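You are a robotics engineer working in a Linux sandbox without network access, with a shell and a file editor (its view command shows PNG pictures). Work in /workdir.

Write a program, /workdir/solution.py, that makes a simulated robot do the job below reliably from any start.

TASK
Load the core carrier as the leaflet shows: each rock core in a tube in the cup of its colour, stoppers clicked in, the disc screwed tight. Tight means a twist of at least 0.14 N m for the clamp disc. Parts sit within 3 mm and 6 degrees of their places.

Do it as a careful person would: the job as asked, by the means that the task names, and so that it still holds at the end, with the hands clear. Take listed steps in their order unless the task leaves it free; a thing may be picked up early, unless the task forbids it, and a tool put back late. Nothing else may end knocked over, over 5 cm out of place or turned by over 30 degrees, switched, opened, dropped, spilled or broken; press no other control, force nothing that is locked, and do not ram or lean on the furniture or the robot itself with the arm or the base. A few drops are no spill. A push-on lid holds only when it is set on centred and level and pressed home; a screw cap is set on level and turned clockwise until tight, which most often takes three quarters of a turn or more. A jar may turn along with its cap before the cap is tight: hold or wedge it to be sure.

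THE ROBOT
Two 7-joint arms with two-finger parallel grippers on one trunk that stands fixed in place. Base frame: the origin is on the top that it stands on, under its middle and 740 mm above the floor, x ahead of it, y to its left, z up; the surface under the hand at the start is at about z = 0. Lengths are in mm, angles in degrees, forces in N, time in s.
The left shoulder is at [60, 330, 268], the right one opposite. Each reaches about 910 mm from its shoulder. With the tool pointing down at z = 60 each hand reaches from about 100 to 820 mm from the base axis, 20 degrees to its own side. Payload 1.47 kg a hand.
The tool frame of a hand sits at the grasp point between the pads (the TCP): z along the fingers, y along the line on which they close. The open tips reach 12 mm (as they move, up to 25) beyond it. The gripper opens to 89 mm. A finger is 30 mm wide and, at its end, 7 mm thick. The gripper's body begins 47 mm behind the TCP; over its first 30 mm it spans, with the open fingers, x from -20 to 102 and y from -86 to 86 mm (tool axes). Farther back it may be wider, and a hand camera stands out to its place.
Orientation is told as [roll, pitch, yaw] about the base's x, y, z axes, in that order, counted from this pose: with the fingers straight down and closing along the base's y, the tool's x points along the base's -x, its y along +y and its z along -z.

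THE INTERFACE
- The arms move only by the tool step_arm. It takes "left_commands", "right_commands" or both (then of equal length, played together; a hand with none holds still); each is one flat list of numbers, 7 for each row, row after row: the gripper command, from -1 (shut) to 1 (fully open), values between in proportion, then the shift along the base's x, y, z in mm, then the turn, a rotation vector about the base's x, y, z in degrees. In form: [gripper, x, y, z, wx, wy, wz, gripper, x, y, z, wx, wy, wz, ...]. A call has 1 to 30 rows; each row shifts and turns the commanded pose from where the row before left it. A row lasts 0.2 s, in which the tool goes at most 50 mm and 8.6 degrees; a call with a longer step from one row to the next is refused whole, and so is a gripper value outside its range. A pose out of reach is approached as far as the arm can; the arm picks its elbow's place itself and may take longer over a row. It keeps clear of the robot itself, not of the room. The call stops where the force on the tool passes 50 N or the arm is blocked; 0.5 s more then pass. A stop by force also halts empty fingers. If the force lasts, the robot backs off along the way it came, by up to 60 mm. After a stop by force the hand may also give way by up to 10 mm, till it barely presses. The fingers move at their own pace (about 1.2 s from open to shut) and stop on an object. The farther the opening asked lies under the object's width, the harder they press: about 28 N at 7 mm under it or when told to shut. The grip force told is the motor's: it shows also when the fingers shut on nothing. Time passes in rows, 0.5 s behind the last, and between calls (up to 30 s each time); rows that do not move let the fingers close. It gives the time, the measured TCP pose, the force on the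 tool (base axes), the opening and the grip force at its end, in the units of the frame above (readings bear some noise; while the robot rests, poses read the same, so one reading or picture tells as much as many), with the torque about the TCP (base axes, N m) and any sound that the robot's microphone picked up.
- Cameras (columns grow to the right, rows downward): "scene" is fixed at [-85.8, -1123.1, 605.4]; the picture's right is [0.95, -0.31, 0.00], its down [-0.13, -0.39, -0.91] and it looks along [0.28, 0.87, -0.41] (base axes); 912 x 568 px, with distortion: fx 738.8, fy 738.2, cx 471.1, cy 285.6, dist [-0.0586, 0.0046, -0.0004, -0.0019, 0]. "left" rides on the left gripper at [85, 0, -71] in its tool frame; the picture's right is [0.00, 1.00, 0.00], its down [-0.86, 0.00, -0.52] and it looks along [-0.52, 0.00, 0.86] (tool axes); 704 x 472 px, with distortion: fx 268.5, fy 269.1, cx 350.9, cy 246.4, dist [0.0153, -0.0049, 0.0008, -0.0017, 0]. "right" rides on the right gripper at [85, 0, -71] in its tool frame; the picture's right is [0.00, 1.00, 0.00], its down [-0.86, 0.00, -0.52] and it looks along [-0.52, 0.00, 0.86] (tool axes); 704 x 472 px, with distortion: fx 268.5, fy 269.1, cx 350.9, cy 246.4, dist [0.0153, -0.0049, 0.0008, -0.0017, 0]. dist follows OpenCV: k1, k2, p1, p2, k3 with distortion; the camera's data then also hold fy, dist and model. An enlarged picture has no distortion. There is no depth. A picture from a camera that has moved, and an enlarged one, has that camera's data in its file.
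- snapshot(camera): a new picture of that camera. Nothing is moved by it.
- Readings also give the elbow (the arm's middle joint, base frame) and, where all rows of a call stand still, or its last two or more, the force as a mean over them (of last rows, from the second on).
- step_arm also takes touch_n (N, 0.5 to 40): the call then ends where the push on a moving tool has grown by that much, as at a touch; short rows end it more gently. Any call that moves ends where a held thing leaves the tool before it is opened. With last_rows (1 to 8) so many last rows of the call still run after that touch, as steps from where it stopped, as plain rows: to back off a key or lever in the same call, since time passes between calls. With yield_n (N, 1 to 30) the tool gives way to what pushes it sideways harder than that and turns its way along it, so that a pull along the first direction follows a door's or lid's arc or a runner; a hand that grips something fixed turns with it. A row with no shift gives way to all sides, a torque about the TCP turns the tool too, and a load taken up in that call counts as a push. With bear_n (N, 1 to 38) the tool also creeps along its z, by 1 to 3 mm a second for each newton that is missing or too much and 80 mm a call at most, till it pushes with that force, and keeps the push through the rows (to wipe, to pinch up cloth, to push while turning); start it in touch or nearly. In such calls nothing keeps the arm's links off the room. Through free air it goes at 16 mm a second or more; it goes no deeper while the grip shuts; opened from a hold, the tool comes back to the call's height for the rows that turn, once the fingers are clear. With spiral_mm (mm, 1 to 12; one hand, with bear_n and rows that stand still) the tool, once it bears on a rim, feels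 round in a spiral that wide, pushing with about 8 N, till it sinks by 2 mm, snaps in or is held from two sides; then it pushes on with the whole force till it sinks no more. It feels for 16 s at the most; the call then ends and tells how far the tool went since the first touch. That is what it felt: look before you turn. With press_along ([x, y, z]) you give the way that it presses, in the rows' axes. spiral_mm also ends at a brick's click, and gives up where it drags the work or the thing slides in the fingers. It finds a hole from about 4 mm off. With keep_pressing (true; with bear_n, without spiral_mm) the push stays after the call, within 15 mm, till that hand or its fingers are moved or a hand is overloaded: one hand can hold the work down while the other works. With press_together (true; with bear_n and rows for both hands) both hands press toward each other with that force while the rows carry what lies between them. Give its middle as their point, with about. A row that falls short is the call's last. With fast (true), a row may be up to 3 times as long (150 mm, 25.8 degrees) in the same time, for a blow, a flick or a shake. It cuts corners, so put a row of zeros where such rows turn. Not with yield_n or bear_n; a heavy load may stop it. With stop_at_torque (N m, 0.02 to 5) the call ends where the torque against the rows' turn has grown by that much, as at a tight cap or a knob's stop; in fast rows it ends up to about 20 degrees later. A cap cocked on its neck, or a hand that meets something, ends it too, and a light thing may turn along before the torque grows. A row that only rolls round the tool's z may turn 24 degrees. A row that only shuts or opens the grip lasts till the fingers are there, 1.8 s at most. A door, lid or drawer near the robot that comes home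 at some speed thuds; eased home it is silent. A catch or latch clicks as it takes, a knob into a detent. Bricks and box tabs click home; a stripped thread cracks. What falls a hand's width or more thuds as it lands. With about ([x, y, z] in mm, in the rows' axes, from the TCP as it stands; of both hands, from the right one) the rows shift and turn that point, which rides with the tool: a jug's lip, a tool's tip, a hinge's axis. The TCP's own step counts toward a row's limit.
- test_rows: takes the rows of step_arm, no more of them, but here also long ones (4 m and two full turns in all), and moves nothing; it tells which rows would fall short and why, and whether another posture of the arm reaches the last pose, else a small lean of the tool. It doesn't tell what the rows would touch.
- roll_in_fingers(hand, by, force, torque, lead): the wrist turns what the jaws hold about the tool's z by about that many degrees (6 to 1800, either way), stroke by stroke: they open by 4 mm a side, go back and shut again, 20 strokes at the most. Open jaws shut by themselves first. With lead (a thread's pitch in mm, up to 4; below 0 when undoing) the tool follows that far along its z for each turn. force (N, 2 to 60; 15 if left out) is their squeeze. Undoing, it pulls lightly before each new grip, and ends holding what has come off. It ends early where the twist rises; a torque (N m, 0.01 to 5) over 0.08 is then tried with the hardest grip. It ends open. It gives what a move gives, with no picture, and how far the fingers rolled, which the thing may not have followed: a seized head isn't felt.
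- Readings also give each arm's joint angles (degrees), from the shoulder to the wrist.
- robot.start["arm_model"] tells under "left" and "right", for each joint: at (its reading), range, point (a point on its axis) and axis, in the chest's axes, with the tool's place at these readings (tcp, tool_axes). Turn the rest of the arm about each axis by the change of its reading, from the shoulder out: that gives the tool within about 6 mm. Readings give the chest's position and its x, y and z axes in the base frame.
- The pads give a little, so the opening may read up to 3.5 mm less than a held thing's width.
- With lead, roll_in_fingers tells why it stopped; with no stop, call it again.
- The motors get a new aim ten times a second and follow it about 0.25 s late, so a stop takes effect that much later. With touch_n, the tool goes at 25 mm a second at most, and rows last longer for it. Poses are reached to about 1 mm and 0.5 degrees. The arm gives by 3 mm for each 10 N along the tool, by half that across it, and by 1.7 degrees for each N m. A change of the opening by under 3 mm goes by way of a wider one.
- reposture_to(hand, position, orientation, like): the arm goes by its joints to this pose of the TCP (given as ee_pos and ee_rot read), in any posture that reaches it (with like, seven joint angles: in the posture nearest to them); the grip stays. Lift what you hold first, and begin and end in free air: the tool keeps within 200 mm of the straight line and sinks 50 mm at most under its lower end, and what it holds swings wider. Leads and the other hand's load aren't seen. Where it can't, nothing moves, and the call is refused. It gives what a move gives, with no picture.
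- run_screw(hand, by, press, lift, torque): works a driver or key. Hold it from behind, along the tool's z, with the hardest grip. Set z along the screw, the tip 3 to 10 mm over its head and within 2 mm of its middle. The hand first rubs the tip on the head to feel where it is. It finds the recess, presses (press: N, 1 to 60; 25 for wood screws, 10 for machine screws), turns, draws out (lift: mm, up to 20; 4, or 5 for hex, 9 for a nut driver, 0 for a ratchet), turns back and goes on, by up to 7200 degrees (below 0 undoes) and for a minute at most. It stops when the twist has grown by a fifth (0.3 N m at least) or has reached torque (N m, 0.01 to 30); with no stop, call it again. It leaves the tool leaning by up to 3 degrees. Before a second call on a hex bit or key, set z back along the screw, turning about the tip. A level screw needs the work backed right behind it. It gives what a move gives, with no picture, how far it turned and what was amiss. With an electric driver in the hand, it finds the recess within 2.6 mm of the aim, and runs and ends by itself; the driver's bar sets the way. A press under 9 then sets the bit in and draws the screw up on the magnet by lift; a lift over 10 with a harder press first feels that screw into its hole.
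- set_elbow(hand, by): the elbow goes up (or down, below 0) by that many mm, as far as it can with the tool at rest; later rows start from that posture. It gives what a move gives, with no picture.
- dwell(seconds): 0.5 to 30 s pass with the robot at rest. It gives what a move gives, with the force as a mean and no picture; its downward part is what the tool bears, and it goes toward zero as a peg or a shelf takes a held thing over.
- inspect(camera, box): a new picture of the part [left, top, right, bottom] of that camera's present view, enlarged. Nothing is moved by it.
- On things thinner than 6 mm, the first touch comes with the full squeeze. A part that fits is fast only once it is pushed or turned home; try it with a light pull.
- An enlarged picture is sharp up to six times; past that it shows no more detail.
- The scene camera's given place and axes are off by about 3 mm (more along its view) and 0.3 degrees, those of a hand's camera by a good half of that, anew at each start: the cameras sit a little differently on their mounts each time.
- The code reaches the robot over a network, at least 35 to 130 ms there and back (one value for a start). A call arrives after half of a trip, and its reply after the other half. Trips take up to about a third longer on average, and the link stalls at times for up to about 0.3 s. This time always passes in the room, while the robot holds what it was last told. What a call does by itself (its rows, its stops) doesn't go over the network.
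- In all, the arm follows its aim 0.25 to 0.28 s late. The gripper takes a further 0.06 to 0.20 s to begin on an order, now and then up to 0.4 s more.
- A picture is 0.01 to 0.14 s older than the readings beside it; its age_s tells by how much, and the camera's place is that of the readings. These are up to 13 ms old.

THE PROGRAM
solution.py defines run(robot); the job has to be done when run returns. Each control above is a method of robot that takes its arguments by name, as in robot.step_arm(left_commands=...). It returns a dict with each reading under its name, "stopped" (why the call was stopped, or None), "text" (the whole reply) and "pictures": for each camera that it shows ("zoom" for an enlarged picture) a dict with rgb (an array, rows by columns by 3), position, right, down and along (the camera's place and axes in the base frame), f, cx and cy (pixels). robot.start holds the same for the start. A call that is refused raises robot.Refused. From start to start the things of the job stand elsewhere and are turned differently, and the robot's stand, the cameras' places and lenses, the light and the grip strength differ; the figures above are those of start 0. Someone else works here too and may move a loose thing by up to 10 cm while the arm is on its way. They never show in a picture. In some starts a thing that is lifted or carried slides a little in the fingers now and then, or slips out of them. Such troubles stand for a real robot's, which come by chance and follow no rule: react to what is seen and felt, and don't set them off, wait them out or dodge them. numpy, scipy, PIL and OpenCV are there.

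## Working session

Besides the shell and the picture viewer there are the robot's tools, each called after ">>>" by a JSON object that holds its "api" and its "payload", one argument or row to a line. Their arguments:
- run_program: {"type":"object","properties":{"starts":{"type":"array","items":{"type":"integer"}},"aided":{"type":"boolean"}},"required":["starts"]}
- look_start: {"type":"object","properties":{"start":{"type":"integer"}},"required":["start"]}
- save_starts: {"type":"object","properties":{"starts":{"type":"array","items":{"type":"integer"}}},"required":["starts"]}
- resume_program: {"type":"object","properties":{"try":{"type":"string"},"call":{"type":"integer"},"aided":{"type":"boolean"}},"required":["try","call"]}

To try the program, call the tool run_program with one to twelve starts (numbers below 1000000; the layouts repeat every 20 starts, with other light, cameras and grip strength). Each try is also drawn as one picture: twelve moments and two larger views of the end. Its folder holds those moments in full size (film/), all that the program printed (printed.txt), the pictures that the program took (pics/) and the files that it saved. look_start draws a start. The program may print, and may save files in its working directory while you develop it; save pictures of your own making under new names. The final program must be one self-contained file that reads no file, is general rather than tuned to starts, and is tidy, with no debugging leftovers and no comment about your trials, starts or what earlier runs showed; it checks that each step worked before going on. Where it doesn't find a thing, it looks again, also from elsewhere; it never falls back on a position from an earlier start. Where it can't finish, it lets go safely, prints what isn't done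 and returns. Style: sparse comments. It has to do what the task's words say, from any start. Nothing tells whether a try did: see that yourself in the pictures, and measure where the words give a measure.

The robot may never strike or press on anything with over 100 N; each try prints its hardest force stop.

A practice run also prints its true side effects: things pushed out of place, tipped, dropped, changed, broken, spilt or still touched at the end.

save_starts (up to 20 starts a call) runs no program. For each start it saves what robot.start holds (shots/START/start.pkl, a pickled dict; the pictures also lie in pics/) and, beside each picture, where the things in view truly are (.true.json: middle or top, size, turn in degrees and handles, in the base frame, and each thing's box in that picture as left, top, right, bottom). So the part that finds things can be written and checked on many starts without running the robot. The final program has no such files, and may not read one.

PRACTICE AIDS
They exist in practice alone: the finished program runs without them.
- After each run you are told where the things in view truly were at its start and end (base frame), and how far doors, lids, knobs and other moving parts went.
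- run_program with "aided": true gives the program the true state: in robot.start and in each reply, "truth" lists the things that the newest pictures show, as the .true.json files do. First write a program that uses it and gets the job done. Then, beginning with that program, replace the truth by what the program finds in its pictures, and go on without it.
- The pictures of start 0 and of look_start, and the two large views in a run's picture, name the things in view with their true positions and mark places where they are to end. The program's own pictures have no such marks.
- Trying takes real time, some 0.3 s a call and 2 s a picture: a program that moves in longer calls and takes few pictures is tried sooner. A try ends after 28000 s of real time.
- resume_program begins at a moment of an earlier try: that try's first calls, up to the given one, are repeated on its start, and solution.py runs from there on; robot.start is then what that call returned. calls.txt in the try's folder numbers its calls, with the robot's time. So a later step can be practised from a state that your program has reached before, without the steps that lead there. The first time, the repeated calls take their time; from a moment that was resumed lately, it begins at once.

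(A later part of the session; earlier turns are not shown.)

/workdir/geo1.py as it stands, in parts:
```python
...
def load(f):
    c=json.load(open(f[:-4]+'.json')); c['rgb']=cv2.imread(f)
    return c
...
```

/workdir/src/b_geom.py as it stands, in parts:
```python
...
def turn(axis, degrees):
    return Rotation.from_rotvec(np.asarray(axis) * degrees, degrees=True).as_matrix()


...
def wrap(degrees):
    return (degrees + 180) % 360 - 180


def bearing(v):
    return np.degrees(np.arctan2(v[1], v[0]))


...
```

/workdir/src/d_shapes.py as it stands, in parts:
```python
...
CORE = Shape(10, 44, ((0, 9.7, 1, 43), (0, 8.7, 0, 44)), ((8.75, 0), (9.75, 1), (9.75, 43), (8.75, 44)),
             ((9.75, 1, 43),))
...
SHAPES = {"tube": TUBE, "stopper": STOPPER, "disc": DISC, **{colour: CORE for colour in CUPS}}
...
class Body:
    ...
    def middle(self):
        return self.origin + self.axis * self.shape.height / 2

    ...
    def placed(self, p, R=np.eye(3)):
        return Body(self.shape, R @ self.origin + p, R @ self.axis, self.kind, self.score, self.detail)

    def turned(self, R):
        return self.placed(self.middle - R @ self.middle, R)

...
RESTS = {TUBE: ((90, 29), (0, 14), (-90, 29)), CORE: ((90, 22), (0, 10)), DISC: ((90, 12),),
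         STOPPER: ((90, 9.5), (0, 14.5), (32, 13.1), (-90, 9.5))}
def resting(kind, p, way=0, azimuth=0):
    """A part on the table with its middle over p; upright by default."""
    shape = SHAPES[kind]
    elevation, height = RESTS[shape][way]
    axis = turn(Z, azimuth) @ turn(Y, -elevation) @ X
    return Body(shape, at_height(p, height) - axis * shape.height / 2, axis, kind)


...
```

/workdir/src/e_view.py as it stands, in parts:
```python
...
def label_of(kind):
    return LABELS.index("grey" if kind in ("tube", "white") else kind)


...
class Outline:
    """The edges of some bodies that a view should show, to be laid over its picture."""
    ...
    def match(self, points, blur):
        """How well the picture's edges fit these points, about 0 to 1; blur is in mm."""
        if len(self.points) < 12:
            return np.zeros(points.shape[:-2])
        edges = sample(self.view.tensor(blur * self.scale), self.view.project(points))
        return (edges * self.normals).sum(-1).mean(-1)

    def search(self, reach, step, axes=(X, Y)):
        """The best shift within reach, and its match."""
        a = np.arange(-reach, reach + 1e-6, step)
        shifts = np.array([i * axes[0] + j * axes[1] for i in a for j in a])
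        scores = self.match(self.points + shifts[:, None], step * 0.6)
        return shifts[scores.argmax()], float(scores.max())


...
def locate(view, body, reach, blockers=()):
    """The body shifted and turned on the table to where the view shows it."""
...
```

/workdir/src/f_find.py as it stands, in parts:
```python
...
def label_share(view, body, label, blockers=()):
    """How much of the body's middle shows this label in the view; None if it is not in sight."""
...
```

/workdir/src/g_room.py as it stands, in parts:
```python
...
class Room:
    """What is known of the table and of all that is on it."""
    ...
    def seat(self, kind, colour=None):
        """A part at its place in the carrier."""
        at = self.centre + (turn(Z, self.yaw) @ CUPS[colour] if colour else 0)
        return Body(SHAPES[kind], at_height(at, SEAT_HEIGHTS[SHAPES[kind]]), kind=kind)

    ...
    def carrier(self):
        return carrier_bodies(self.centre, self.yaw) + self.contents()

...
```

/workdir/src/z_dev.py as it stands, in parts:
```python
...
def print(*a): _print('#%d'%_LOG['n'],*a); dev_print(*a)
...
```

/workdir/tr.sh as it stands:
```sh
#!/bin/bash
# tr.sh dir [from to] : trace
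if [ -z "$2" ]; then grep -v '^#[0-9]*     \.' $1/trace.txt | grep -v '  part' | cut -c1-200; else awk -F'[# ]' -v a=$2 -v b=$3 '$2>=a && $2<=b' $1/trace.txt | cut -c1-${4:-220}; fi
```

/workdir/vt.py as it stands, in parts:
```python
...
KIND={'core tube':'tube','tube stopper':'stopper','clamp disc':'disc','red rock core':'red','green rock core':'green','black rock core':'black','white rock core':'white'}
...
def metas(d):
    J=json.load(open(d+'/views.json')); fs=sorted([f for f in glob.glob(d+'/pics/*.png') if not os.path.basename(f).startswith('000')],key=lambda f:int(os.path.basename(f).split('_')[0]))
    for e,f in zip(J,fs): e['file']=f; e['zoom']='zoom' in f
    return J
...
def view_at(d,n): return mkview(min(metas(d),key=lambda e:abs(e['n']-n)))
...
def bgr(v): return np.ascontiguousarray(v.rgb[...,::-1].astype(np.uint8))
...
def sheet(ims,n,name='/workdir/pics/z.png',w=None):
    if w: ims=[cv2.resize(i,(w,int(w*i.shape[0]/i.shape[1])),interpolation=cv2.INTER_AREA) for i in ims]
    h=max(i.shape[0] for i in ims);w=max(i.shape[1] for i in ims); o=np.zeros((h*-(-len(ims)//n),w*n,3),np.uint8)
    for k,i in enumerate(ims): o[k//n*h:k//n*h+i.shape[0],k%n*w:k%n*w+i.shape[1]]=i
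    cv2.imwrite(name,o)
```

```bash
cd /workdir && ./tr.sh runs/012_start61 368 392 260
```

```text
#368     . step_a l 23  417.10 [292.1 565.6 301.6] [-0.3  0.4 65.1] F [ 0.   0.5 -0.2] 38.7 [  30  -56  -49  128  -38   95 -121]  
#369     . repost l 0 {'hand': 'left'} 419.40 [293.4 563.2 300. ] [ 0.1  0.  64.7] F [0.  0.  0.4] 38.7 [ -45  -29    0  132    0   77 -160]  
#371 option right stopper [ 90.7 102.5   0. ] 17.50 [ 0.  0. -1.] -89.90 True True
#372     . step_a r 27  425.60 [ 91.4 104.2 136.1] [  0.   -0.1 -90. ] F [-0.1  0.7 -0.3] 30.1 [ -9 -33  89 130  40  58 -34]  
#373     . step_a r 1  426.80 [ 91.3 104.2 136.1] [ -0.1  -0.1 -89.9] F [-0.1  0.1  1. ] 44.3 [ -9 -33  89 130  40  58 -34]  
#374     . step_a r 2  427.80 [ 90.7 101.6  99.8] [  0.1   0.  -89.8] F [ 0.   0.4 -0.4] 44.3 [-14 -33  97 132  43  52 -36]  
#375     . step_a r 1  428.60 [ 90.7 101.6  99.8] [  0.1   0.1 -89.8] F [-0.4 -0.3 -0.5] 44.3 [-14 -33  96 132  43  52 -36]  
#376 hover stopper [ 89.   103.26   0.  ] 0.79 stopper err [1.26 0.   0.5 ]
#377     . step_a r 1  429.80 [ 88.6 103.   99.8] [  0.1   0.1 -89.8] F [ 0.3 -0.5  0.3] 44.3 [-14 -33  97 132  43  52 -36]  
#378     . step_a r 9 {'touch_n': 5} 433.00 [ 88.3 102.6  33.1] [  0.1   0.  -90.3] F [ 1.2 -0.1  0.5] 44.3 [-26 -35 114 133  50  43 -39]  
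#379     . step_a r 1  433.80 [ 88.9 103.4  34.2] [  0.1   0.  -89.8] F [0.7 0.  0.3] 44.3 [-26 -35 114 133  50  43 -39]  
#380     . step_a r 1  434.60 [ 88.8 103.4  34.2] [  0.1   0.  -89.8] F [ 0.6 -0.3  0.5] 44.3 [-26 -35 114 133  50  43 -39]  
#381 down stopper [ 88.98 103.13   0.  ] 0.76 stopper err [ 1.13 -0.02  0.5 ]
#382     . step_a r 1  436.20 [ 88.9 103.4  34.3] [  0.1   0.  -89.8] F [-0.1  0.3  0.7] 28.7 [-27 -35 114 133  50  44 -39]  
#383     . step_a r 1  436.90 [ 88.9 103.4  34.3] [  0.1   0.  -89.8] F [ 0.5 -0.1  0.3] 28.7 [-27 -35 114 133  50  44 -39]  
#386     . step_a r 14  440.60 [322.9 -13.1 128.7] [  -0.5   -0.1 -130.2] F [ 1.5 -1.2  0.2] 0.0 [-36 -26  84 136  34  53 -26] stopped in row 14 (right hand): the held thing left the tool; the commanded pose is now the measured one ['heard: thud']
#386 TROUBLE the stopper slipped out of the fingers
#387     . step_a r 3  441.80 [318.7 -10.9 231.3] [  -0.5    0.  -129.8] F [ 0.5 -0.3  0.3] 0.0 [-25 -32  65 127  31  71 -25]  
#388     . repost r 0 {'hand': 'right'} 444.10 [323.2 -12.8 229.9] [  -0.4    0.  -130.1] F [ 0.3 -0.2 -0.7] 0.0 [ 48 -11   2 128   1  63   0]  
#390     . step_a r 4  445.70 [320.7 -12.9 160.3] [  -0.4    0.  -130.1] F [0.6 0.  0.5] 0.0 [ 48  -6   3 136   1  50   0]  
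#391     . step_a r 1  447.60 [321.5 -13.2 160. ] [  -0.8   -0.1 -130.3] F [-0.4  0.2  0.2] 88.7 [ 47  -6   3 136   1  51  -1]  
```

```bash
cd /workdir && cat > t7.py <<'E'
from vt import *
d=sys.argv[1]; ns=[int(a) for a in sys.argv[2:]]
ims=[]
for n in ns:
    v=view_at(d,n); im=bgr(v); cv2.putText(im,str(v.meta['n']),(5,25),0,0.8,(255,255,255),2); ims.append(im)
sheet(ims,3 if len(ims)>4 else 2,w=620 if len(ims)>4 else 800)
E
python t7.py runs/012_start61 438 441 453 458 467 479; python - <<'E'
import json
J=json.load(open('/workdir/runs/012_start61/views.json'))
for e in J:
    if e['n'] in (438,458,479): print(e['n'],[t for t in e['truth'] if 'stopper' in t['name']])
E
```

```text
438 [{'name': 'tube stopper', 'centre': [300.0, -25.0, 67.0], 'size': [29.0, 29.0, 19.0], 'yaw': -158.0, 'tilt': 0, 'foot_top_z': [57.0, 76.0]}, {'name': 'tube stopper', 'centre': [265.0, 37.0, 15.0], 'size': [29.0, 29.0, 19.0], 'yaw': 4.0, 'tilt': 90, 'foot_top_z': [0.0, 30.0]}, {'name': 'tube stopper', 'centre': [351.0, -75.0, 67.0], 'size': [29.0, 29.0, 19.0], 'yaw': -64.0, 'tilt': 0, 'foot_top_z': [57.0, 76.0]}, {'name': 'tube stopper', 'centre': [458.0, -168.0, 10.0], 'size': [29.0, 29.0, 19.0], 'yaw': 141.0, 'tilt': 0, 'foot_top_z': [0.0, 19.0]}]
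458 [{'name': 'tube stopper', 'centre': [300.0, -25.0, 67.0], 'size': [29.0, 29.0, 19.0], 'yaw': -158.0, 'tilt': 0, 'foot_top_z': [57.0, 76.0]}, {'name': 'tube stopper', 'centre': [265.0, 37.0, 15.0], 'size': [29.0, 29.0, 19.0], 'yaw': 4.0, 'tilt': 90, 'foot_top_z': [0.0, 30.0]}, {'name': 'tube stopper', 'centre': [351.0, -75.0, 67.0], 'size': [29.0, 29.0, 19.0], 'yaw': -64.0, 'tilt': 0, 'foot_top_z': [57.0, 76.0]}, {'name': 'tube stopper', 'centre': [458.0, -168.0, 10.0], 'size': [29.0, 29.0, 19.0], 'yaw': 141.0, 'tilt': 0, 'foot_top_z': [0.0, 19.0]}]
479 [{'name': 'tube stopper', 'centre': [300.0, -25.0, 67.0], 'size': [29.0, 29.0, 19.0], 'yaw': -158.0, 'tilt': 0, 'foot_top_z': [57.0, 76.0]}, {'name': 'tube stopper', 'centre': [297.0, -77.0, 74.0], 'size': [29.0, 29.0, 19.0], 'yaw': -41.0, 'tilt': 95, 'foot_top_z': [58.0, 90.0]}, {'name': 'tube stopper', 'centre': [351.0, -75.0, 67.0], 'size': [29.0, 29.0, 19.0], 'yaw': -64.0, 'tilt': 0, 'foot_top_z': [57.0, 76.0]}, {'name': 'tube stopper', 'centre': [458.0, -168.0, 10.0], 'size': [29.0, 29.0, 19.0], 'yaw': 141.0, 'tilt': 0, 'foot_top_z': [0.0, 19.0]}]
```

View /workdir/pics/z.png

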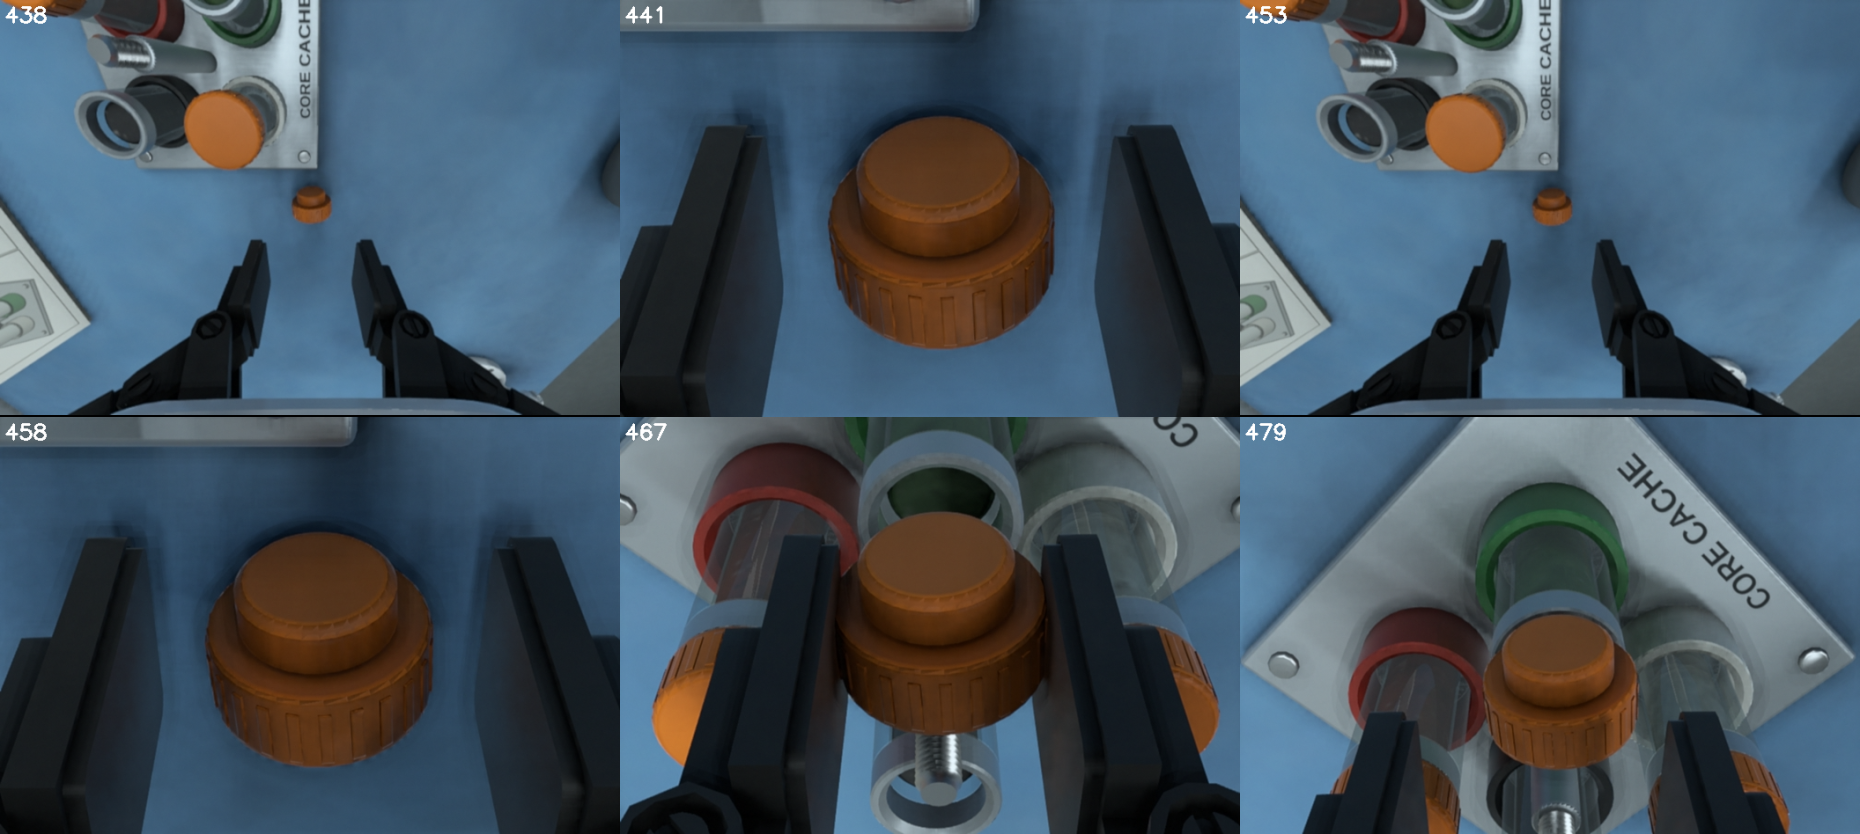

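```bash
cd /workdir && ./tr.sh runs/012_start62 | grep -v option | sed -n 8,75p; python - <<'E'
import json
J=json.load(open('/workdir/runs/012_start62/views.json'))
e=min(J,key=lambda e:abs(e['n']-508)); 
for t in e['truth']: print(t)
E
```

```text
#73 room [325.57 -50.21   0.  ] -0.05 (array([525., -50.,   0.]), np.float64(0.0))
#80 hover tube [368.56  53.44   0.  ] 0.61 tube err [ 0.7   0.08 -0.  ]
#83 down tube [368.49  53.49   0.  ] 0.71 tube err [ 0.69 -0.    0.  ]
#90 TROUBLE the tube slipped out of the fingers
#133 identify tube [331.83  55.04   0.  ] [0.08, 0.4, 0.14]
#133 room [325.57 -50.21   0.  ] -0.05 (array([525., -50.,   0.]), np.float64(0.0))
#133 FALLEN tube [331.83  55.04  14.  ] [-0.96 -0.28  0.  ] 0.40
#140 hover tube [147.71 -96.45   0.  ] 0.69 tube err [ 0.62 -0.57  0.  ]
#143 down tube [147.39 -96.36   0.  ] 0.83 tube err [ 0.45 -0.28  0.  ]
#148 TROUBLE the tube slipped out of the fingers
#193 identify tube [162.34 -41.41   0.  ] [0.14, 0.39, 0.18]
#193 room [325.57 -50.21   0.  ] -0.05 (array([525., -50.,   0.]), np.float64(0.0))
#193 FALLEN tube [331.83  55.04  14.  ] [-0.96 -0.28  0.  ] 0.40
#193 FALLEN tube [165.34 -42.41  14.  ] [ 0.85 -0.53  0.  ] 0.39
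#200 hover tube [422.65  24.07   0.  ] 0.60 tube err [ 0.52  0.41 -0.  ]
#206 down tube [422.68  23.96   0.  ] 0.73 tube err [0.45 0.51 0.  ]
#214 held tube was 0.47 near [ 0.42  0.   -0.37] [-0.  0. -0.] 0.51 far [ 0.42  0.   -0.37] [-0.  0. -0.] 0.51
#219 inserted -0.50 [0.4 2.  0.8]
#223 seated tube black core tube [-0.05 -0.23  0.  ] 0
#232 hover tube [93.64 48.1   0.  ] 0.62 tube err [ 0.09 -0.36 -0.02]
#237 down tube [93.54 48.07  0.  ] 0.75 tube err [ 0.07 -0.46 -0.02]
#245 held tube was 0.20 near [-0.32  0.    1.18] [-0.01  0.    0.  ] 0.31 far [-1.4   0.    2.17] [-0.01  0.    0.  ] 0.33
#247 inserted 0.00 [-0.1 -0.8  0.8]
#251 seated tube green core tube [-0.1   0.64  0.  ] 0
#258 hover tube [360.07  64.58  14.  ] 0.52 tube err [0.25 0.11 0.25]
#262 down tube [359.85  63.91  14.  ] 0.52 tube err [-0.04  0.48 -0.04]
#267   test right (row 13: the arm would meet the other arm; short by 4.0 mm and 9.0 degrees; another postur
#268   test right (row 13: the arm would meet the other arm; short by 3.0 mm and 6.0 degrees; another postur
#269   test right (row 14: the arm would meet the other arm; short by 7.0 mm and 14.0 degrees; another postu
#270   test right (row 14: the arm would meet the other arm; short by 7.0 mm and 14.0 degrees; another postu
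#271   test right (row 14: the arm would meet the other arm; short by 3.0 mm and 7.0 degrees; another postur
#272   test right (row 17: the arm would meet the other arm; short by 32.0 mm and 0.0 degrees; another postu
#273   test right (row 18: the arm would meet the other arm; short by 32.0 mm and 0.0 degrees; another postu
#278 held tube was 0.29 near [-2.13  0.    1.77] [ 0.  0. -0.] 0.39 far [-12.85   0.    12.56] [ 0.11  0.   -0.09] 0.32
#292 hover tube [311.04 124.95   0.  ] 0.63 tube err [-0.02  0.06  0.  ]
#295 down tube [311.06 125.03   0.  ] 0.70 tube err [ 0.05  0.04 -0.  ]
#304 held tube was 0.36 near [-2.37  0.    1.46] [0.01 0.   0.  ] 0.42 far [-2.39  0.    2.05] [0. 0. 0.] 0.43
#306 inserted -0.20 [-0.6 -0.4  2.3]
#310 seated tube white core tube [-1.14 -0.27  0.  ] 0
#317 hover tube [144.27 -29.67  14.  ] 0.34 tube err [ 6.06 -1.31 -0.02]
#322 down tube [143.57 -29.14  14.  ] 0.37 tube err [ 5.18 -1.23 -0.02]
#331 held tube was 0.18 near [-2.16  0.    2.04] [ 0.  0. -0.] 0.23 far [  4.04   0.   -10.57] [ 0.    0.   -0.01] 0.30
#346 hover tube [132.58 -11.86  14.16] 0.35 tube err [-3.09  0.31 -3.3 ]
#350 down tube [131.95 -12.22  14.16] 0.42 tube err [-2.57  0.44 -2.8 ]
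#359 held tube was 0.19 near [-0.89  0.    1.91] [-0.01  0.    0.01] 0.53 far [-2.43 -0.   -1.74] [ 0.12  0.   -0.1 ] 0.41
#373 hover tube [160.91  -1.86   0.  ] 0.40 tube err [ 2.03 -0.4  -0.01]
#378 down tube [160.37  -1.74   0.  ] 0.37 tube err [ 1.78  0.09 -0.  ]
#386 held tube was 0.27 near [ 0.35  0.   -2.26] [0.02 0.   0.  ] 0.35 far [ 0.28  0.   -2.12] [0.02 0.   0.  ] 0.35
#393 inserted 0.10 [0.6 0.6 0.9]
#397 seated tube red core tube [-1.01  0.68  0.  ] 180
#404 hover green [223.36 -43.91   0.  ] 0.81 green err [ 0.1  -0.35  0.  ]
#407 down green [223.13 -44.31   0.  ] 0.86 green err [0.34 0.05 0.  ]
#416 held green was 0.63 near [-0.44  0.    0.21] [0. 0. 0.] 0.69 far [-1.06  0.    1.54] [-0.02  0.    0.  ] 0.61
#419 inserted 0.62 [ 0.1  0.3 -0.1]
#423 seated green green green rock core [-1.1   1.64  0.  ] 0
#430 hover black [ 268.49 -162.78    0.  ] 0.82 black err [ 0.92 -0.03  0.  ]
#433 down black [ 268.19 -162.99    0.  ] 0.86 black err [ 0.96  0.33 -0.  ]
#441 held black was 0.56 near [-1.05  0.    1.53] [-0.02  0.    0.  ] 0.67 far [-1.09 -0.    1.52] [-0.02  0.    0.  ] 0.67
#448 inserted 1.04 [ 0.  -0.3 -0.3]
#452 seated black black black rock core [-0.05  0.77  0.  ] 0
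#462 hover white [ 449.4  -132.67    0.  ] 0.70 white err [1.38 0.41 0.01]
#467 down white [ 448.73 -132.99    0.  ] 0.86 white err [0.64 0.36 0.  ]
#475 held white was 0.31 near [-0.16  0.   -1.45] [0.03 0.   0.  ] 0.68 far [-0.73 -0.   -0.25] [0. 0. 0.] 0.67
#480 inserted 0.54 [-0.3 -0.8 -0.4]
#484 seated white white white rock core [-0.14 -1.27  0.  ] 0
#493 hover red [ 448.72 -219.76    0.  ] 0.78 red err [ 0.76 -0.04  0.  ]
#496 down red [ 448.82 -219.63    0.  ] 0.86 red err [ 0.89 -0.14  0.  ]
#504 held red was 0.65 near [-0.26  0.    0.44] [-0.  0.  0.] 0.69 far [-0.22 -0.    0.4 ] [-0.  0.  0.] 0.69
{'name': 'core tube', 'centre': [350.0, -75.0, 35.0], 'size': [28.0, 28.0, 58.0], 'yaw': 88.0, 'tilt': 180, 'foot_top_z': [6.0, 64.0]}
{'name': 'red rock core', 'centre': [351.0, -76.0, 100.0], 'size': [20.0, 20.0, 44.0], 'yaw': 93.0, 'tilt': 0, 'foot_top_z': [78.0, 122.0]}
{'name': 'core tube', 'centre': [351.0, -24.0, 35.0], 'size': [28.0, 28.0, 58.0], 'yaw': 122.0, 'tilt': 0, 'foot_top_z': [6.0, 64.0]}
{'name': 'black rock core', 'centre': [351.0, -24.0, 32.0], 'size': [20.0, 20.0, 44.0], 'yaw': -23.0, 'tilt': 0, 'foot_top_z': [10.0, 54.0]}
{'name': 'core tube', 'centre': [300.0, -25.0, 35.0], 'size': [28.0, 28.0, 58.0], 'yaw': 29.0, 'tilt': 0, 'foot_top_z': [6.0, 64.0]}
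{'name': 'white rock core', 'centre': [300.0, -26.0, 32.0], 'size': [20.0, 20.0, 44.0], 'yaw': 3.0, 'tilt': 0, 'foot_top_z': [10.0, 54.0]}
{'name': 'core tube', 'centre': [300.0, -75.0, 35.0], 'size': [28.0, 28.0, 58.0], 'yaw': -70.0, 'tilt': 0, 'foot_top_z': [6.0, 64.0]}
{'name': 'green rock core', 'centre': [299.0, -74.0, 32.0], 'size': [20.0, 20.0, 44.0], 'yaw': -26.0, 'tilt': 0, 'foot_top_z': [10.0, 54.0]}
{'name': 'tube stopper', 'centre': [277.0, 48.0, 10.0], 'size': [29.0, 29.0, 19.0], 'yaw': -122.0, 'tilt': 0, 'foot_top_z': [0.0, 19.0]}
{'name': 'tube stopper', 'centre': [268.0, 217.0, 10.0], 'size': [29.0, 29.0, 19.0], 'yaw': 138.0, 'tilt': 0, 'foot_top_z': [0.0, 19.0]}
{'name': 'tube stopper', 'centre': [485.0, 41.0, 10.0], 'size': [29.0, 29.0, 19.0], 'yaw': 100.0, 'tilt': 0, 'foot_top_z': [0.0, 19.0]}
{'name': 'tube stopper', 'centre': [407.0, 106.0, 10.0], 'size': [29.0, 29.0, 19.0], 'yaw': -75.0, 'tilt': 0, 'foot_top_z': [0.0, 19.0]}
{'name': 'clamp disc', 'centre': [311.0, -331.0, 12.0], 'size': [92.0, 92.0, 24.0], 'yaw': -46.0, 'tilt': 0, 'foot_top_z': [0.0, 24.0]}
{'name': 'core carrier leaflet', 'centre': [614.0, -50.0, 133.0], 'size': [420.0, 193.0, 265.0], 'yaw': -90.0, 'tilt': 0, 'foot_top_z': [0.0, 265.0]}
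```

```bash
cd /workdir && python t7.py runs/012_start62 262 317 322 350 378 397; ./tr.sh runs/012_start62 | grep identify
```

```text
#133 identify tube [331.83  55.04   0.  ] [0.08, 0.4, 0.14]
#193 identify tube [162.34 -41.41   0.  ] [0.14, 0.39, 0.18]
```

View /workdir/pics/z.png

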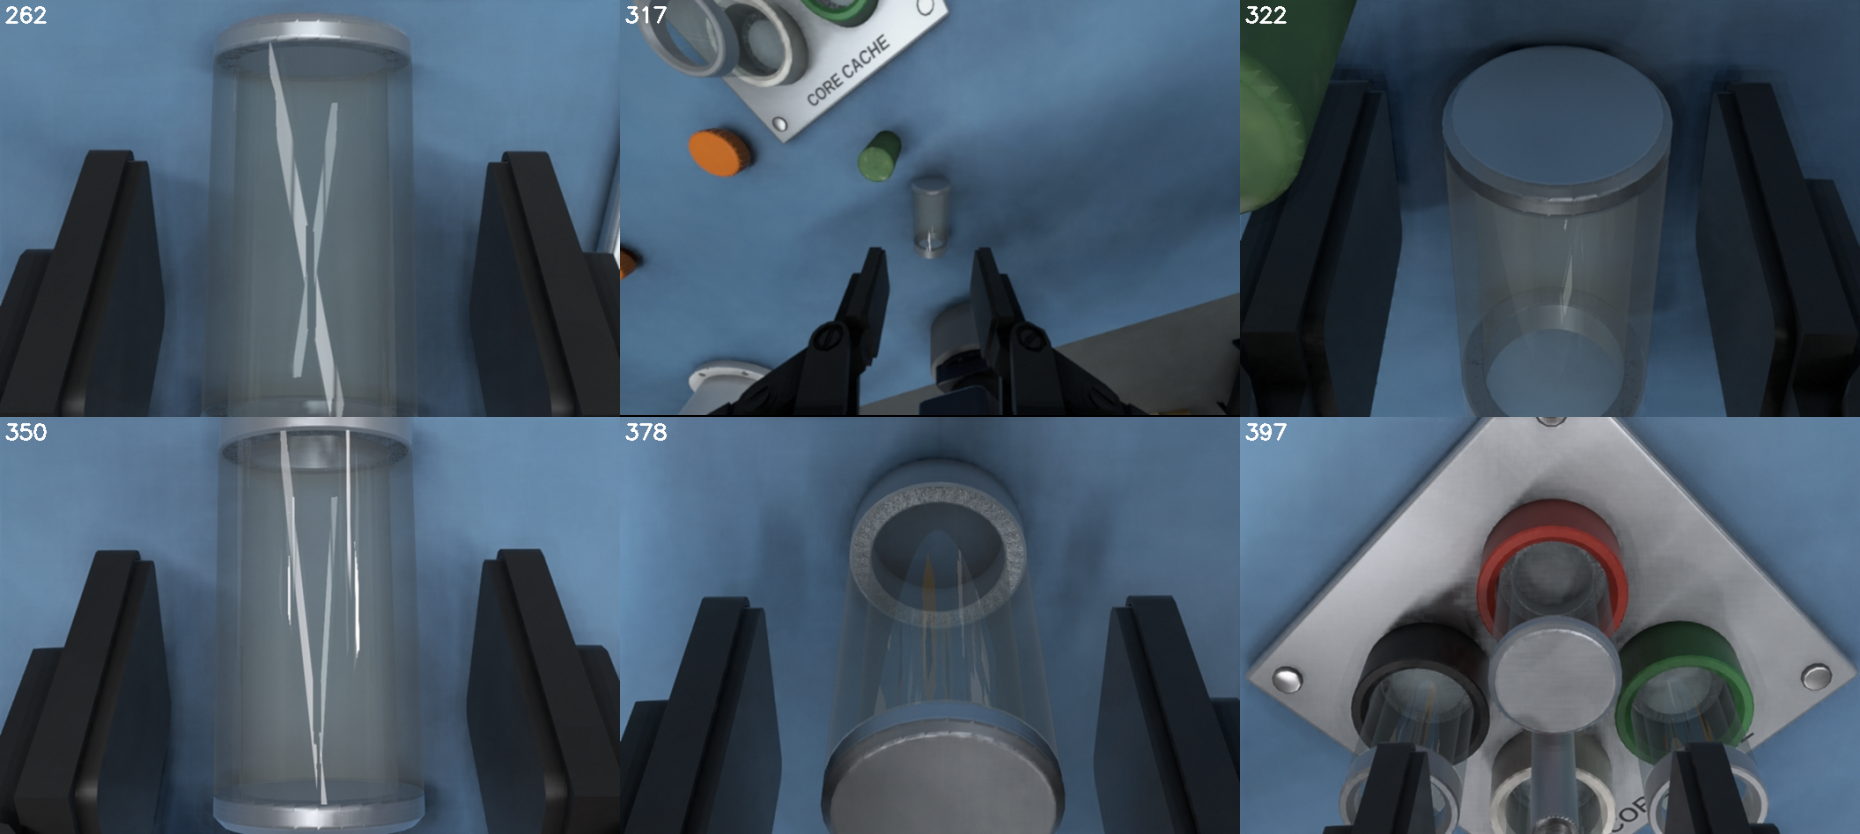

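```bash
cd /workdir && ls runs | tr '\n' ' '; echo; grep -h "held thing left" runs/01[012]*/trace.txt | cut -c1-150; for d in runs/012*; do echo $d $(grep -c "held thing left" $d/trace.txt); grep -h ' held ' $d/trace.txt | grep -v thing | awk '{ if ($5<0.25) print }' | cut -c1-170; done
```

```text
002_start0 003_start0 004_start0 005_start0 006_start0 008_start40 008_start51 008_start58 008_start59 009_start60 009_start71 009_start78 010_start60 011_start60 011_start71 011_start78 012_start61 012_start62 012_start63 012_start64 012_start78 012_start79 
#143     . step_a l 17  181.10 [385.8  46.4 178.9] [ -0.3  -0.2 145.5] F [-0.5 -0.5 -0.4] 0.0 [-110    4  152  130   -3   54    9] stopped in row 14 (
#143 TROUBLE the left hand fell 127 mm short: stopped in row 14 (left hand): the held thing left the tool; the commanded pose is now the measured one
#208     . step_a r 6  270.40 [299.9 -77.9 145.7] [   0.    -0.2 -134.9] F [0.2 0.2 0. ] 0.2 [ 28 -18  18 148   7  49  -4] stopped in row 6 (right han
#208     . step_a l 14  253.00 [403.8  45.6 146.5] [ -0.1   0.4 153.2] F [0.7 1.  0.9] 0.0 [ 36   2   4 130   0  49  13] stopped in row 8 (left hand):
#511     . step_a l 9  579.20 [348.2 205.9 152.2] [ -0.1   0.1 115.5] F [0.2 0.1 1. ] 0.0 [ 22 -25   2 154   1  51 -42] stopped in row 8 (left hand): 
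#386     . step_a r 14  440.60 [322.9 -13.1 128.7] [  -0.5   -0.1 -130.2] F [ 1.5 -1.2  0.2] 0.0 [-36 -26  84 136  34  53 -26] stopped in row 14 (righ
#90     . step_a r 6  133.30 [350.3 -25.2 135. ] [   0.     0.2 -135.2] F [-0.5  1.2  0.6] 0.0 [ 68  -2 -21 136  -1  46   2] stopped in row 6 (right h
#148     . step_a l 10  198.50 [289.6 -30.4 134.6] [  0.4  -0.1 119.1] F [-0.6  0.   0.2] 0.0 [-36 -38  86 131  45  61 -37] stopped in row 10 (left ha
runs/012_start61 1
#467 held stopper was 0.20 near [ 6.75  0.   -5.41] [0.02 0.   0.  ] 0.39 far [-1.04 -0.   -6.39] [0.59 0.   0.19] 0.37
runs/012_start62 2
#245 held tube was 0.20 near [-0.32  0.    1.18] [-0.01  0.    0.  ] 0.31 far [-1.4   0.    2.17] [-0.01  0.    0.  ] 0.33
#331 held tube was 0.18 near [-2.16  0.    2.04] [ 0.  0. -0.] 0.23 far [  4.04   0.   -10.57] [ 0.    0.   -0.01] 0.30
#359 held tube was 0.19 near [-0.89  0.    1.91] [-0.01  0.    0.01] 0.53 far [-2.43 -0.   -1.74] [ 0.12  0.   -0.1 ] 0.41
#513 held red was 0.20 near [-1.04  0.   -0.34] [-0.  0.  0.] 0.52 far [-1.02  0.   -0.34] [-0.  0.  0.] 0.52
#522 held red was 0.14 near [-0.29  0.   -2.16] [-0.02  0.    0.  ] 0.65 far [-0.19  0.   -2.35] [-0.02  0.    0.  ] 0.65
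#531 held red was 0.13 near [ 0.59  0.   -5.19] [0.06 0.   0.  ] 0.54 far [-0.44  0.   -2.95] [-0.  0.  0.] 0.63
#540 held red was 0.14 near [-0.81  0.   -5.82] [0.19 0.   0.02] 0.32 far [-15.22  -0.    14.64] [0.54 0.   0.16] 0.39
#554 held red was 0.12 near [-1.71  0.   -3.34] [0.14 0.   0.01] 0.26 far [-0.01 -0.   -4.62] [-0.  0.  0.] 0.59
#568 held red was 0.10 near [-3.65  0.   -1.41] [0.13 0.   0.01] 0.26 far [-15.16   0.    14.9 ] [0.53 0.   0.15] 0.29
#578 held red was 0.06 near [-3.01  0.   -3.79] [0.14 0.   0.01] 0.29 far [-15.64  -0.    13.28] [0.54 0.   0.16] 0.34
#589 held red was 0.06 near [-1.25  0.   -5.47] [0. 0. 0.] 0.68 far [-14.62  -0.    11.13] [0.55 0.   0.16] 0.36
#601 held red was 0.08 near [-0.93  0.   -4.93] [-0.05  0.    0.  ] 0.64 far [-30.82   0.    -4.32] [0.92 0.   0.61] 0.37
runs/012_start63 0
#93 held tube was 0.24 near [ 1.45  0.   -1.75] [0.01 0.   0.  ] 0.37 far [ 1.51 -0.   -1.94] [0.01 0.   0.  ] 0.37
#240 held white was 0.12 near [-1.91  0.    1.23] [-0.  0.  0.] 0.35 far [-1.91 -0.    1.23] [-0.  0.  0.] 0.35
#300 held green was 0.23 near [-0.23  0.    1.63] [-0.  0.  0.] 0.66 far [-0.18 -0.    1.6 ] [-0.  0.  0.] 0.66
runs/012_start64 0
runs/012_start78 0
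runs/012_start79 0
#250 held red was 0.24 near [0.07 0.   0.16] [ 0.01  0.   -0.  ] 0.29 far [ 0.01 -0.    0.31] [ 0.  0. -0.] 0.29
#453 held stopper was 0.13 near [-2.47  0.    1.34] [ 0.01  0.   -0.  ] 0.77 far [-2.46  0.    1.35] [ 0.  0. -0.] 0.77
```

```bash
cd /workdir && cat > t8.py <<'E'
from vt import *
def ident(view,kind,p,reach=12):
    shape=SHAPES[kind]; out=[]
    for way,(el,_) in enumerate(RESTS[shape]):
        az=[0] if abs(el)==90 else range(0,180 if shape is CORE else 360,10)
        tr=[]
        for a in az:
            b=resting(kind,p,way,a); s,sc=Outline(view,[b]).search(reach,1.2); tr.append((sc,a,b.placed(s)))
        tr.sort(key=lambda t:-t[0]); done=[]
        for sc,a,b in tr:
            if all(abs(wrap(a-x))>45 for x in done) and len(done)<3:
                done.append(a); b=locate(view,b,1); out.append((round(b.score,2),way,round(bearing(b.axis)),b.middle.round(1).tolist()))
    return sorted(out,reverse=True)
for d,n,k,p in [('012_start62',262,'tube',(332,55)),('012_start62',322,'tube',(165,-42)),('012_start62',350,'tube',(160,-10)),('012_start62',378,'tube',(160,-2)),('012_start62',83,'tube',(368,53)),('012_start61',441,'stopper',(265,40)),('012_start61',458,'stopper',(265,40)),('012_start61',347,'stopper',(151,0)),('012_start62',317,'tube',(165,-42)),('012_start61',438,'stopper',(265,40))]:
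    v=view_at('runs/'+d,n); t=time.time(); print(d,n,ident(v,k,np.array([*p,0.]))[:4],round(time.time()-t,1))
E
python t8.py
```

```text
012_start62 262 [(0.54, 1, 17, [336.2, 56.8, 14.0]), (0.51, 1, -163, [332.1, 55.5, 14.0]), (0.22, 2, 0, [329.4, 47.4, 29.0]), (0.12, 0, 0, [329.7, 43.5, 29.0])] 0.6
012_start62 322 [(0.71, 1, 148, [164.7, -42.6, 14.0]), (0.36, 0, 0, [176.9, -53.0, 29.0]), (0.25, 2, 0, [175.6, -52.6, 29.0]), (0.14, 1, -125, [157.6, -36.4, 14.0])] 0.6
012_start62 350 [(0.42, 1, -150, [153.4, 0.1, 14.0]), (0.34, 1, 121, [154.3, -17.6, 14.0]), (0.21, 2, 0, [162.4, 0.4, 29.0]), (0.19, 1, 23, [158.5, 0.0, 14.0])] 0.6
012_start62 378 [(0.73, 2, 0, [160.2, -0.8, 29.0]), (0.42, 0, 0, [160.2, -0.9, 29.0]), (0.35, 1, 7, [152.0, 5.4, 14.0]), (0.11, 1, 111, [161.4, -5.9, 14.0])] 0.7
012_start62 83 [(0.71, 0, 0, [368.5, 53.5, 29.0]), (0.43, 2, 0, [367.6, 52.6, 29.0]), (0.28, 1, 125, [372.1, 46.9, 14.0]), (0.17, 1, -139, [355.3, 42.3, 14.0])] 0.7
012_start61 441 [(0.74, 1, 94, [264.7, 37.2, 14.5]), (0.46, 2, -60, [263.2, 42.1, 13.1]), (0.46, 1, -82, [264.1, 43.6, 14.5]), (0.44, 2, -121, [265.7, 42.3, 13.1])] 0.9
012_start61 458 [(0.74, 1, 94, [264.5, 37.0, 14.5]), (0.48, 1, -82, [264.0, 43.4, 14.5]), (0.45, 2, -60, [263.0, 41.9, 13.1]), (0.41, 2, -96, [265.0, 42.1, 13.1])] 0.9
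012_start61 347 [(0.76, 0, 0, [151.4, -0.2, 9.5]), (0.43, 2, -60, [150.6, 1.3, 13.1]), (0.4, 2, -101, [154.0, -1.1, 13.1]), (0.39, 2, -14, [151.3, -2.6, 13.1])] 0.9
012_start62 317 [(0.4, 1, 148, [165.3, -42.9, 14.0]), (0.34, 1, -32, [168.8, -45.1, 14.0]), (0.22, 1, -121, [173.8, -34.2, 14.0]), (0.14, 2, 0, [172.9, -49.3, 29.0])] 0.5
012_start61 438 [(0.68, 1, 94, [265.0, 36.7, 14.5]), (0.57, 2, -53, [263.2, 41.7, 13.1]), (0.56, 2, -125, [266.4, 41.4, 13.1]), (0.53, 1, -87, [264.6, 43.7, 14.5])] 0.6
```

```bash
cd /workdir && cat > t9.py <<'E'
from vt import *
for d in sys.argv[1:]:
    J=metas(d); out=[]; prev=None
    for e in J:
        if not e['load']: prev=None; continue
        k,o,a=e['load']; p,R=np.array(e['p']),np.array(e['R']); b=Body(SHAPES[k],np.array(o),np.array(a),k).placed(p,R)
        T=[t for t in e['truth'] if KIND.get(t['name'])==k]
        if not T: continue
        t=min(T,key=lambda t:np.linalg.norm(t['centre']-b.middle)); err=(t['centre']-b.middle)
        tilt=t['tilt']-np.degrees(np.arccos(b.axis[2]))
        if np.abs(err).max()>1.7 or abs(tilt)>2: out.append((e['n'],k,(err@R).round(1).tolist(),round(tilt)))
    print(d,out)
E
python t9.py runs/011* runs/012*
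```

```text
runs/011_start60 []
runs/011_start71 []
runs/011_start78 []
runs/012_start61 [(384, 'stopper', [-2.1, 0.0, -0.5], 0), (462, 'stopper', [7.1, -0.7, -5.5], 90), (467, 'stopper', [6.9, -0.1, -4.7], 90)]
runs/012_start62 [(326, 'tube', [-4.9, -0.0, -0.0], 0), (331, 'tube', [-5.8, 0.2, 0.4], 0), (333, 'tube', [-5.8, 0.2, 0.4], 0), (353, 'tube', [2.8, 0.4, 3.1], 0), (359, 'tube', [2.4, -0.1, 2.8], 179), (361, 'tube', [2.4, -0.1, 2.8], 179), (381, 'tube', [-1.8, 0.2, 0.0], 180), (386, 'tube', [-1.9, -0.4, -0.5], 180), (522, 'red', [-1.1, 0.4, -3.6], 1), (531, 'red', [-0.4, 0.4, -4.5], 1), (540, 'red', [-1.3, 0.2, -5.5], 1), (554, 'red', [-1.2, 0.1, -4.9], 1), (568, 'red', [-1.1, 0.1, -6.0], 1), (578, 'red', [-1.6, -0.4, -6.0], 1), (589, 'red', [-1.4, 0.4, -7.2], 1), (601, 'red', [-1.0, 0.6, -6.6], 1)]
runs/012_start63 [(300, 'green', [-0.3, -0.1, 1.9], 0)]
runs/012_start64 []
runs/012_start78 []
runs/012_start79 [(448, 'stopper', [-1.9, 0.2, -0.0], 0)]
```

```bash
cd /workdir && cat > t10.py <<'E'
from vt import *
import re
from collections import defaultdict
S=defaultdict(list)
for d in sys.argv[1:]:
    J=metas(d); room=Room([]); 
    for l in open(d+'/trace.txt'):
        m=re.match(r'#(\d+) room \[(.*?)\] (\S+)',l)
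        if m: room.centre=np.array([float(x) for x in m[2].split()]); room.yaw=float(m[3])
        m=re.match(r'#(\d+) seated (\S+) (\S+)',l)
        if m:
            n,kind,col=int(m[1]),m[2],(None if m[3]=='None' else m[3])
            v=view_at(d,n); seat=room.seat(kind,col); bl=room.carrier()
            b=locate(v,seat,1,bl); sh=label_share(v,seat,label_of(kind),bl); o=Outline(v,[seat],bl)
            alt=None
            if kind in('tube','stopper'): alt=locate(v,seat.turned(turn(X,180)),1,bl).score
            key=kind if kind in('tube','stopper','disc') else 'core'
            # the next thing, which is not there
            nxt={'tube':col,'core':'stopper','stopper':'disc'}.get(key)
            if col: room.filled[col]+=1
            none=locate(v,room.seat(nxt,col if nxt!='disc' else None),1,room.carrier()).score if nxt else None
            S[key].append((round(b.score,2),round(o.seen,2),None if sh is None else round(sh,2),alt and round(alt,2),none and round(none,2),kind[:2],d[-2:],n))
for k,v in S.items():
    v.sort(); print(k,'(score seen share inverted next)'); print('  ',v[:5]); print('   median',v[len(v)//2],'max next',max(x[4] or 0 for x in v),'max inv',sorted(x[3] or 0 for x in v)[-3:],'min share',sorted(x[2] or 0 for x in v)[:5])
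E
python t10.py runs/012*
```

```text
Traceback (most recent call last):
  File "/workdir/t10.py", line 24, in <module>
    v.sort(); print(k,'(score seen share inverted next)'); print('  ',v[:5]); print('   median',v[len(v)//2],'max next',max(x[4] or 0 for x in v),'max inv',sorted(x[3] or 0 for x in v)[-3:],'min share',sorted(x[2] or 0 for x in v)[:5])
    ~~~~~~^^
TypeError: '<' not supported between instances of 'float' and 'NoneType'
```

```bash
cd /workdir && sed -i 's/v.sort();/v.sort(key=lambda x:x[0]);/' t10.py && python t10.py runs/012*
```

```text
tube (score seen share inverted next)
   [(0.33, np.float64(1.0), 0.25, 0.57, 0.2, 'tu', '62', 397), (0.66, np.float64(1.0), 1.0, 0.43, 0.16, 'tu', '62', 310), (0.68, np.float64(1.0), 1.0, 0.44, 0.18, 'tu', '61', 159), (0.72, np.float64(1.0), 1.0, 0.4, 0.2, 'tu', '64', 286), (0.73, np.float64(1.0), None, 0.49, 0.37, 'tu', '62', 251)]
   median (0.76, np.float64(1.0), 1.0, 0.47, 0.32, 'tu', '79', 135) max next 0.6 max inv [0.54, 0.55, 0.57] min share [0, 0, 0, 0, 0]
core (score seen share inverted next)
   [(0.44, np.float64(1.0), 0.92, None, 0.12, 'wh', '62', 484), (0.48, np.float64(1.0), 1.0, None, 0.14, 'wh', '64', 340), (0.5, np.float64(1.0), 1.0, None, 0.19, 'wh', '63', 246), (0.53, np.float64(1.0), 0.96, None, 0.03, 'wh', '79', 290), (0.56, np.float64(1.0), 1.0, None, 0.15, 'wh', '61', 242)]
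   median (0.67, np.float64(1.0), 0.58, None, 0.11, 'gr', '61', 306) max next 0.2 max inv [0, 0, 0] min share [0, 0.38, 0.42, 0.42, 0.46]
stopper (score seen share inverted next)
   [(0.3, np.float64(1.0), 0.94, 0.23, 0.0, 'st', '61', 479), (0.56, np.float64(1.0), 1.0, 0.17, 0.0, 'st', '78', 403), (0.58, np.float64(1.0), 1.0, 0.2, 0.0, 'st', '63', 340), (0.58, np.float64(1.0), 1.0, 0.19, 0.0, 'st', '64', 427), (0.59, np.float64(1.0), 1.0, 0.2, 0.0, 'st', '64', 485)]
   median (0.65, np.float64(1.0), 1.0, 0.2, 0.0, 'st', '61', 508) max next 0.16 max inv [0.21, 0.22, 0.23] min share [0.94, 1.0, 1.0, 1.0, 1.0]
disc (score seen share inverted next)
   [(0.71, np.float64(0.83), 0.83, None, None, 'di', '79', 525), (0.77, np.float64(0.89), 0.87, None, None, 'di', '63', 454), (0.8, np.float64(0.88), 0.88, None, None, 'di', '64', 546), (0.81, np.float64(0.9), 0.88, None, None, 'di', '61', 537), (0.86, np.float64(0.86), 0.88, None, None, 'di', '78', 465)]
   median (0.8, np.float64(0.88), 0.88, None, None, 'di', '64', 546) max next 0 max inv [0, 0, 0] min share [0.83, 0.87, 0.88, 0.88, 0.88]
```

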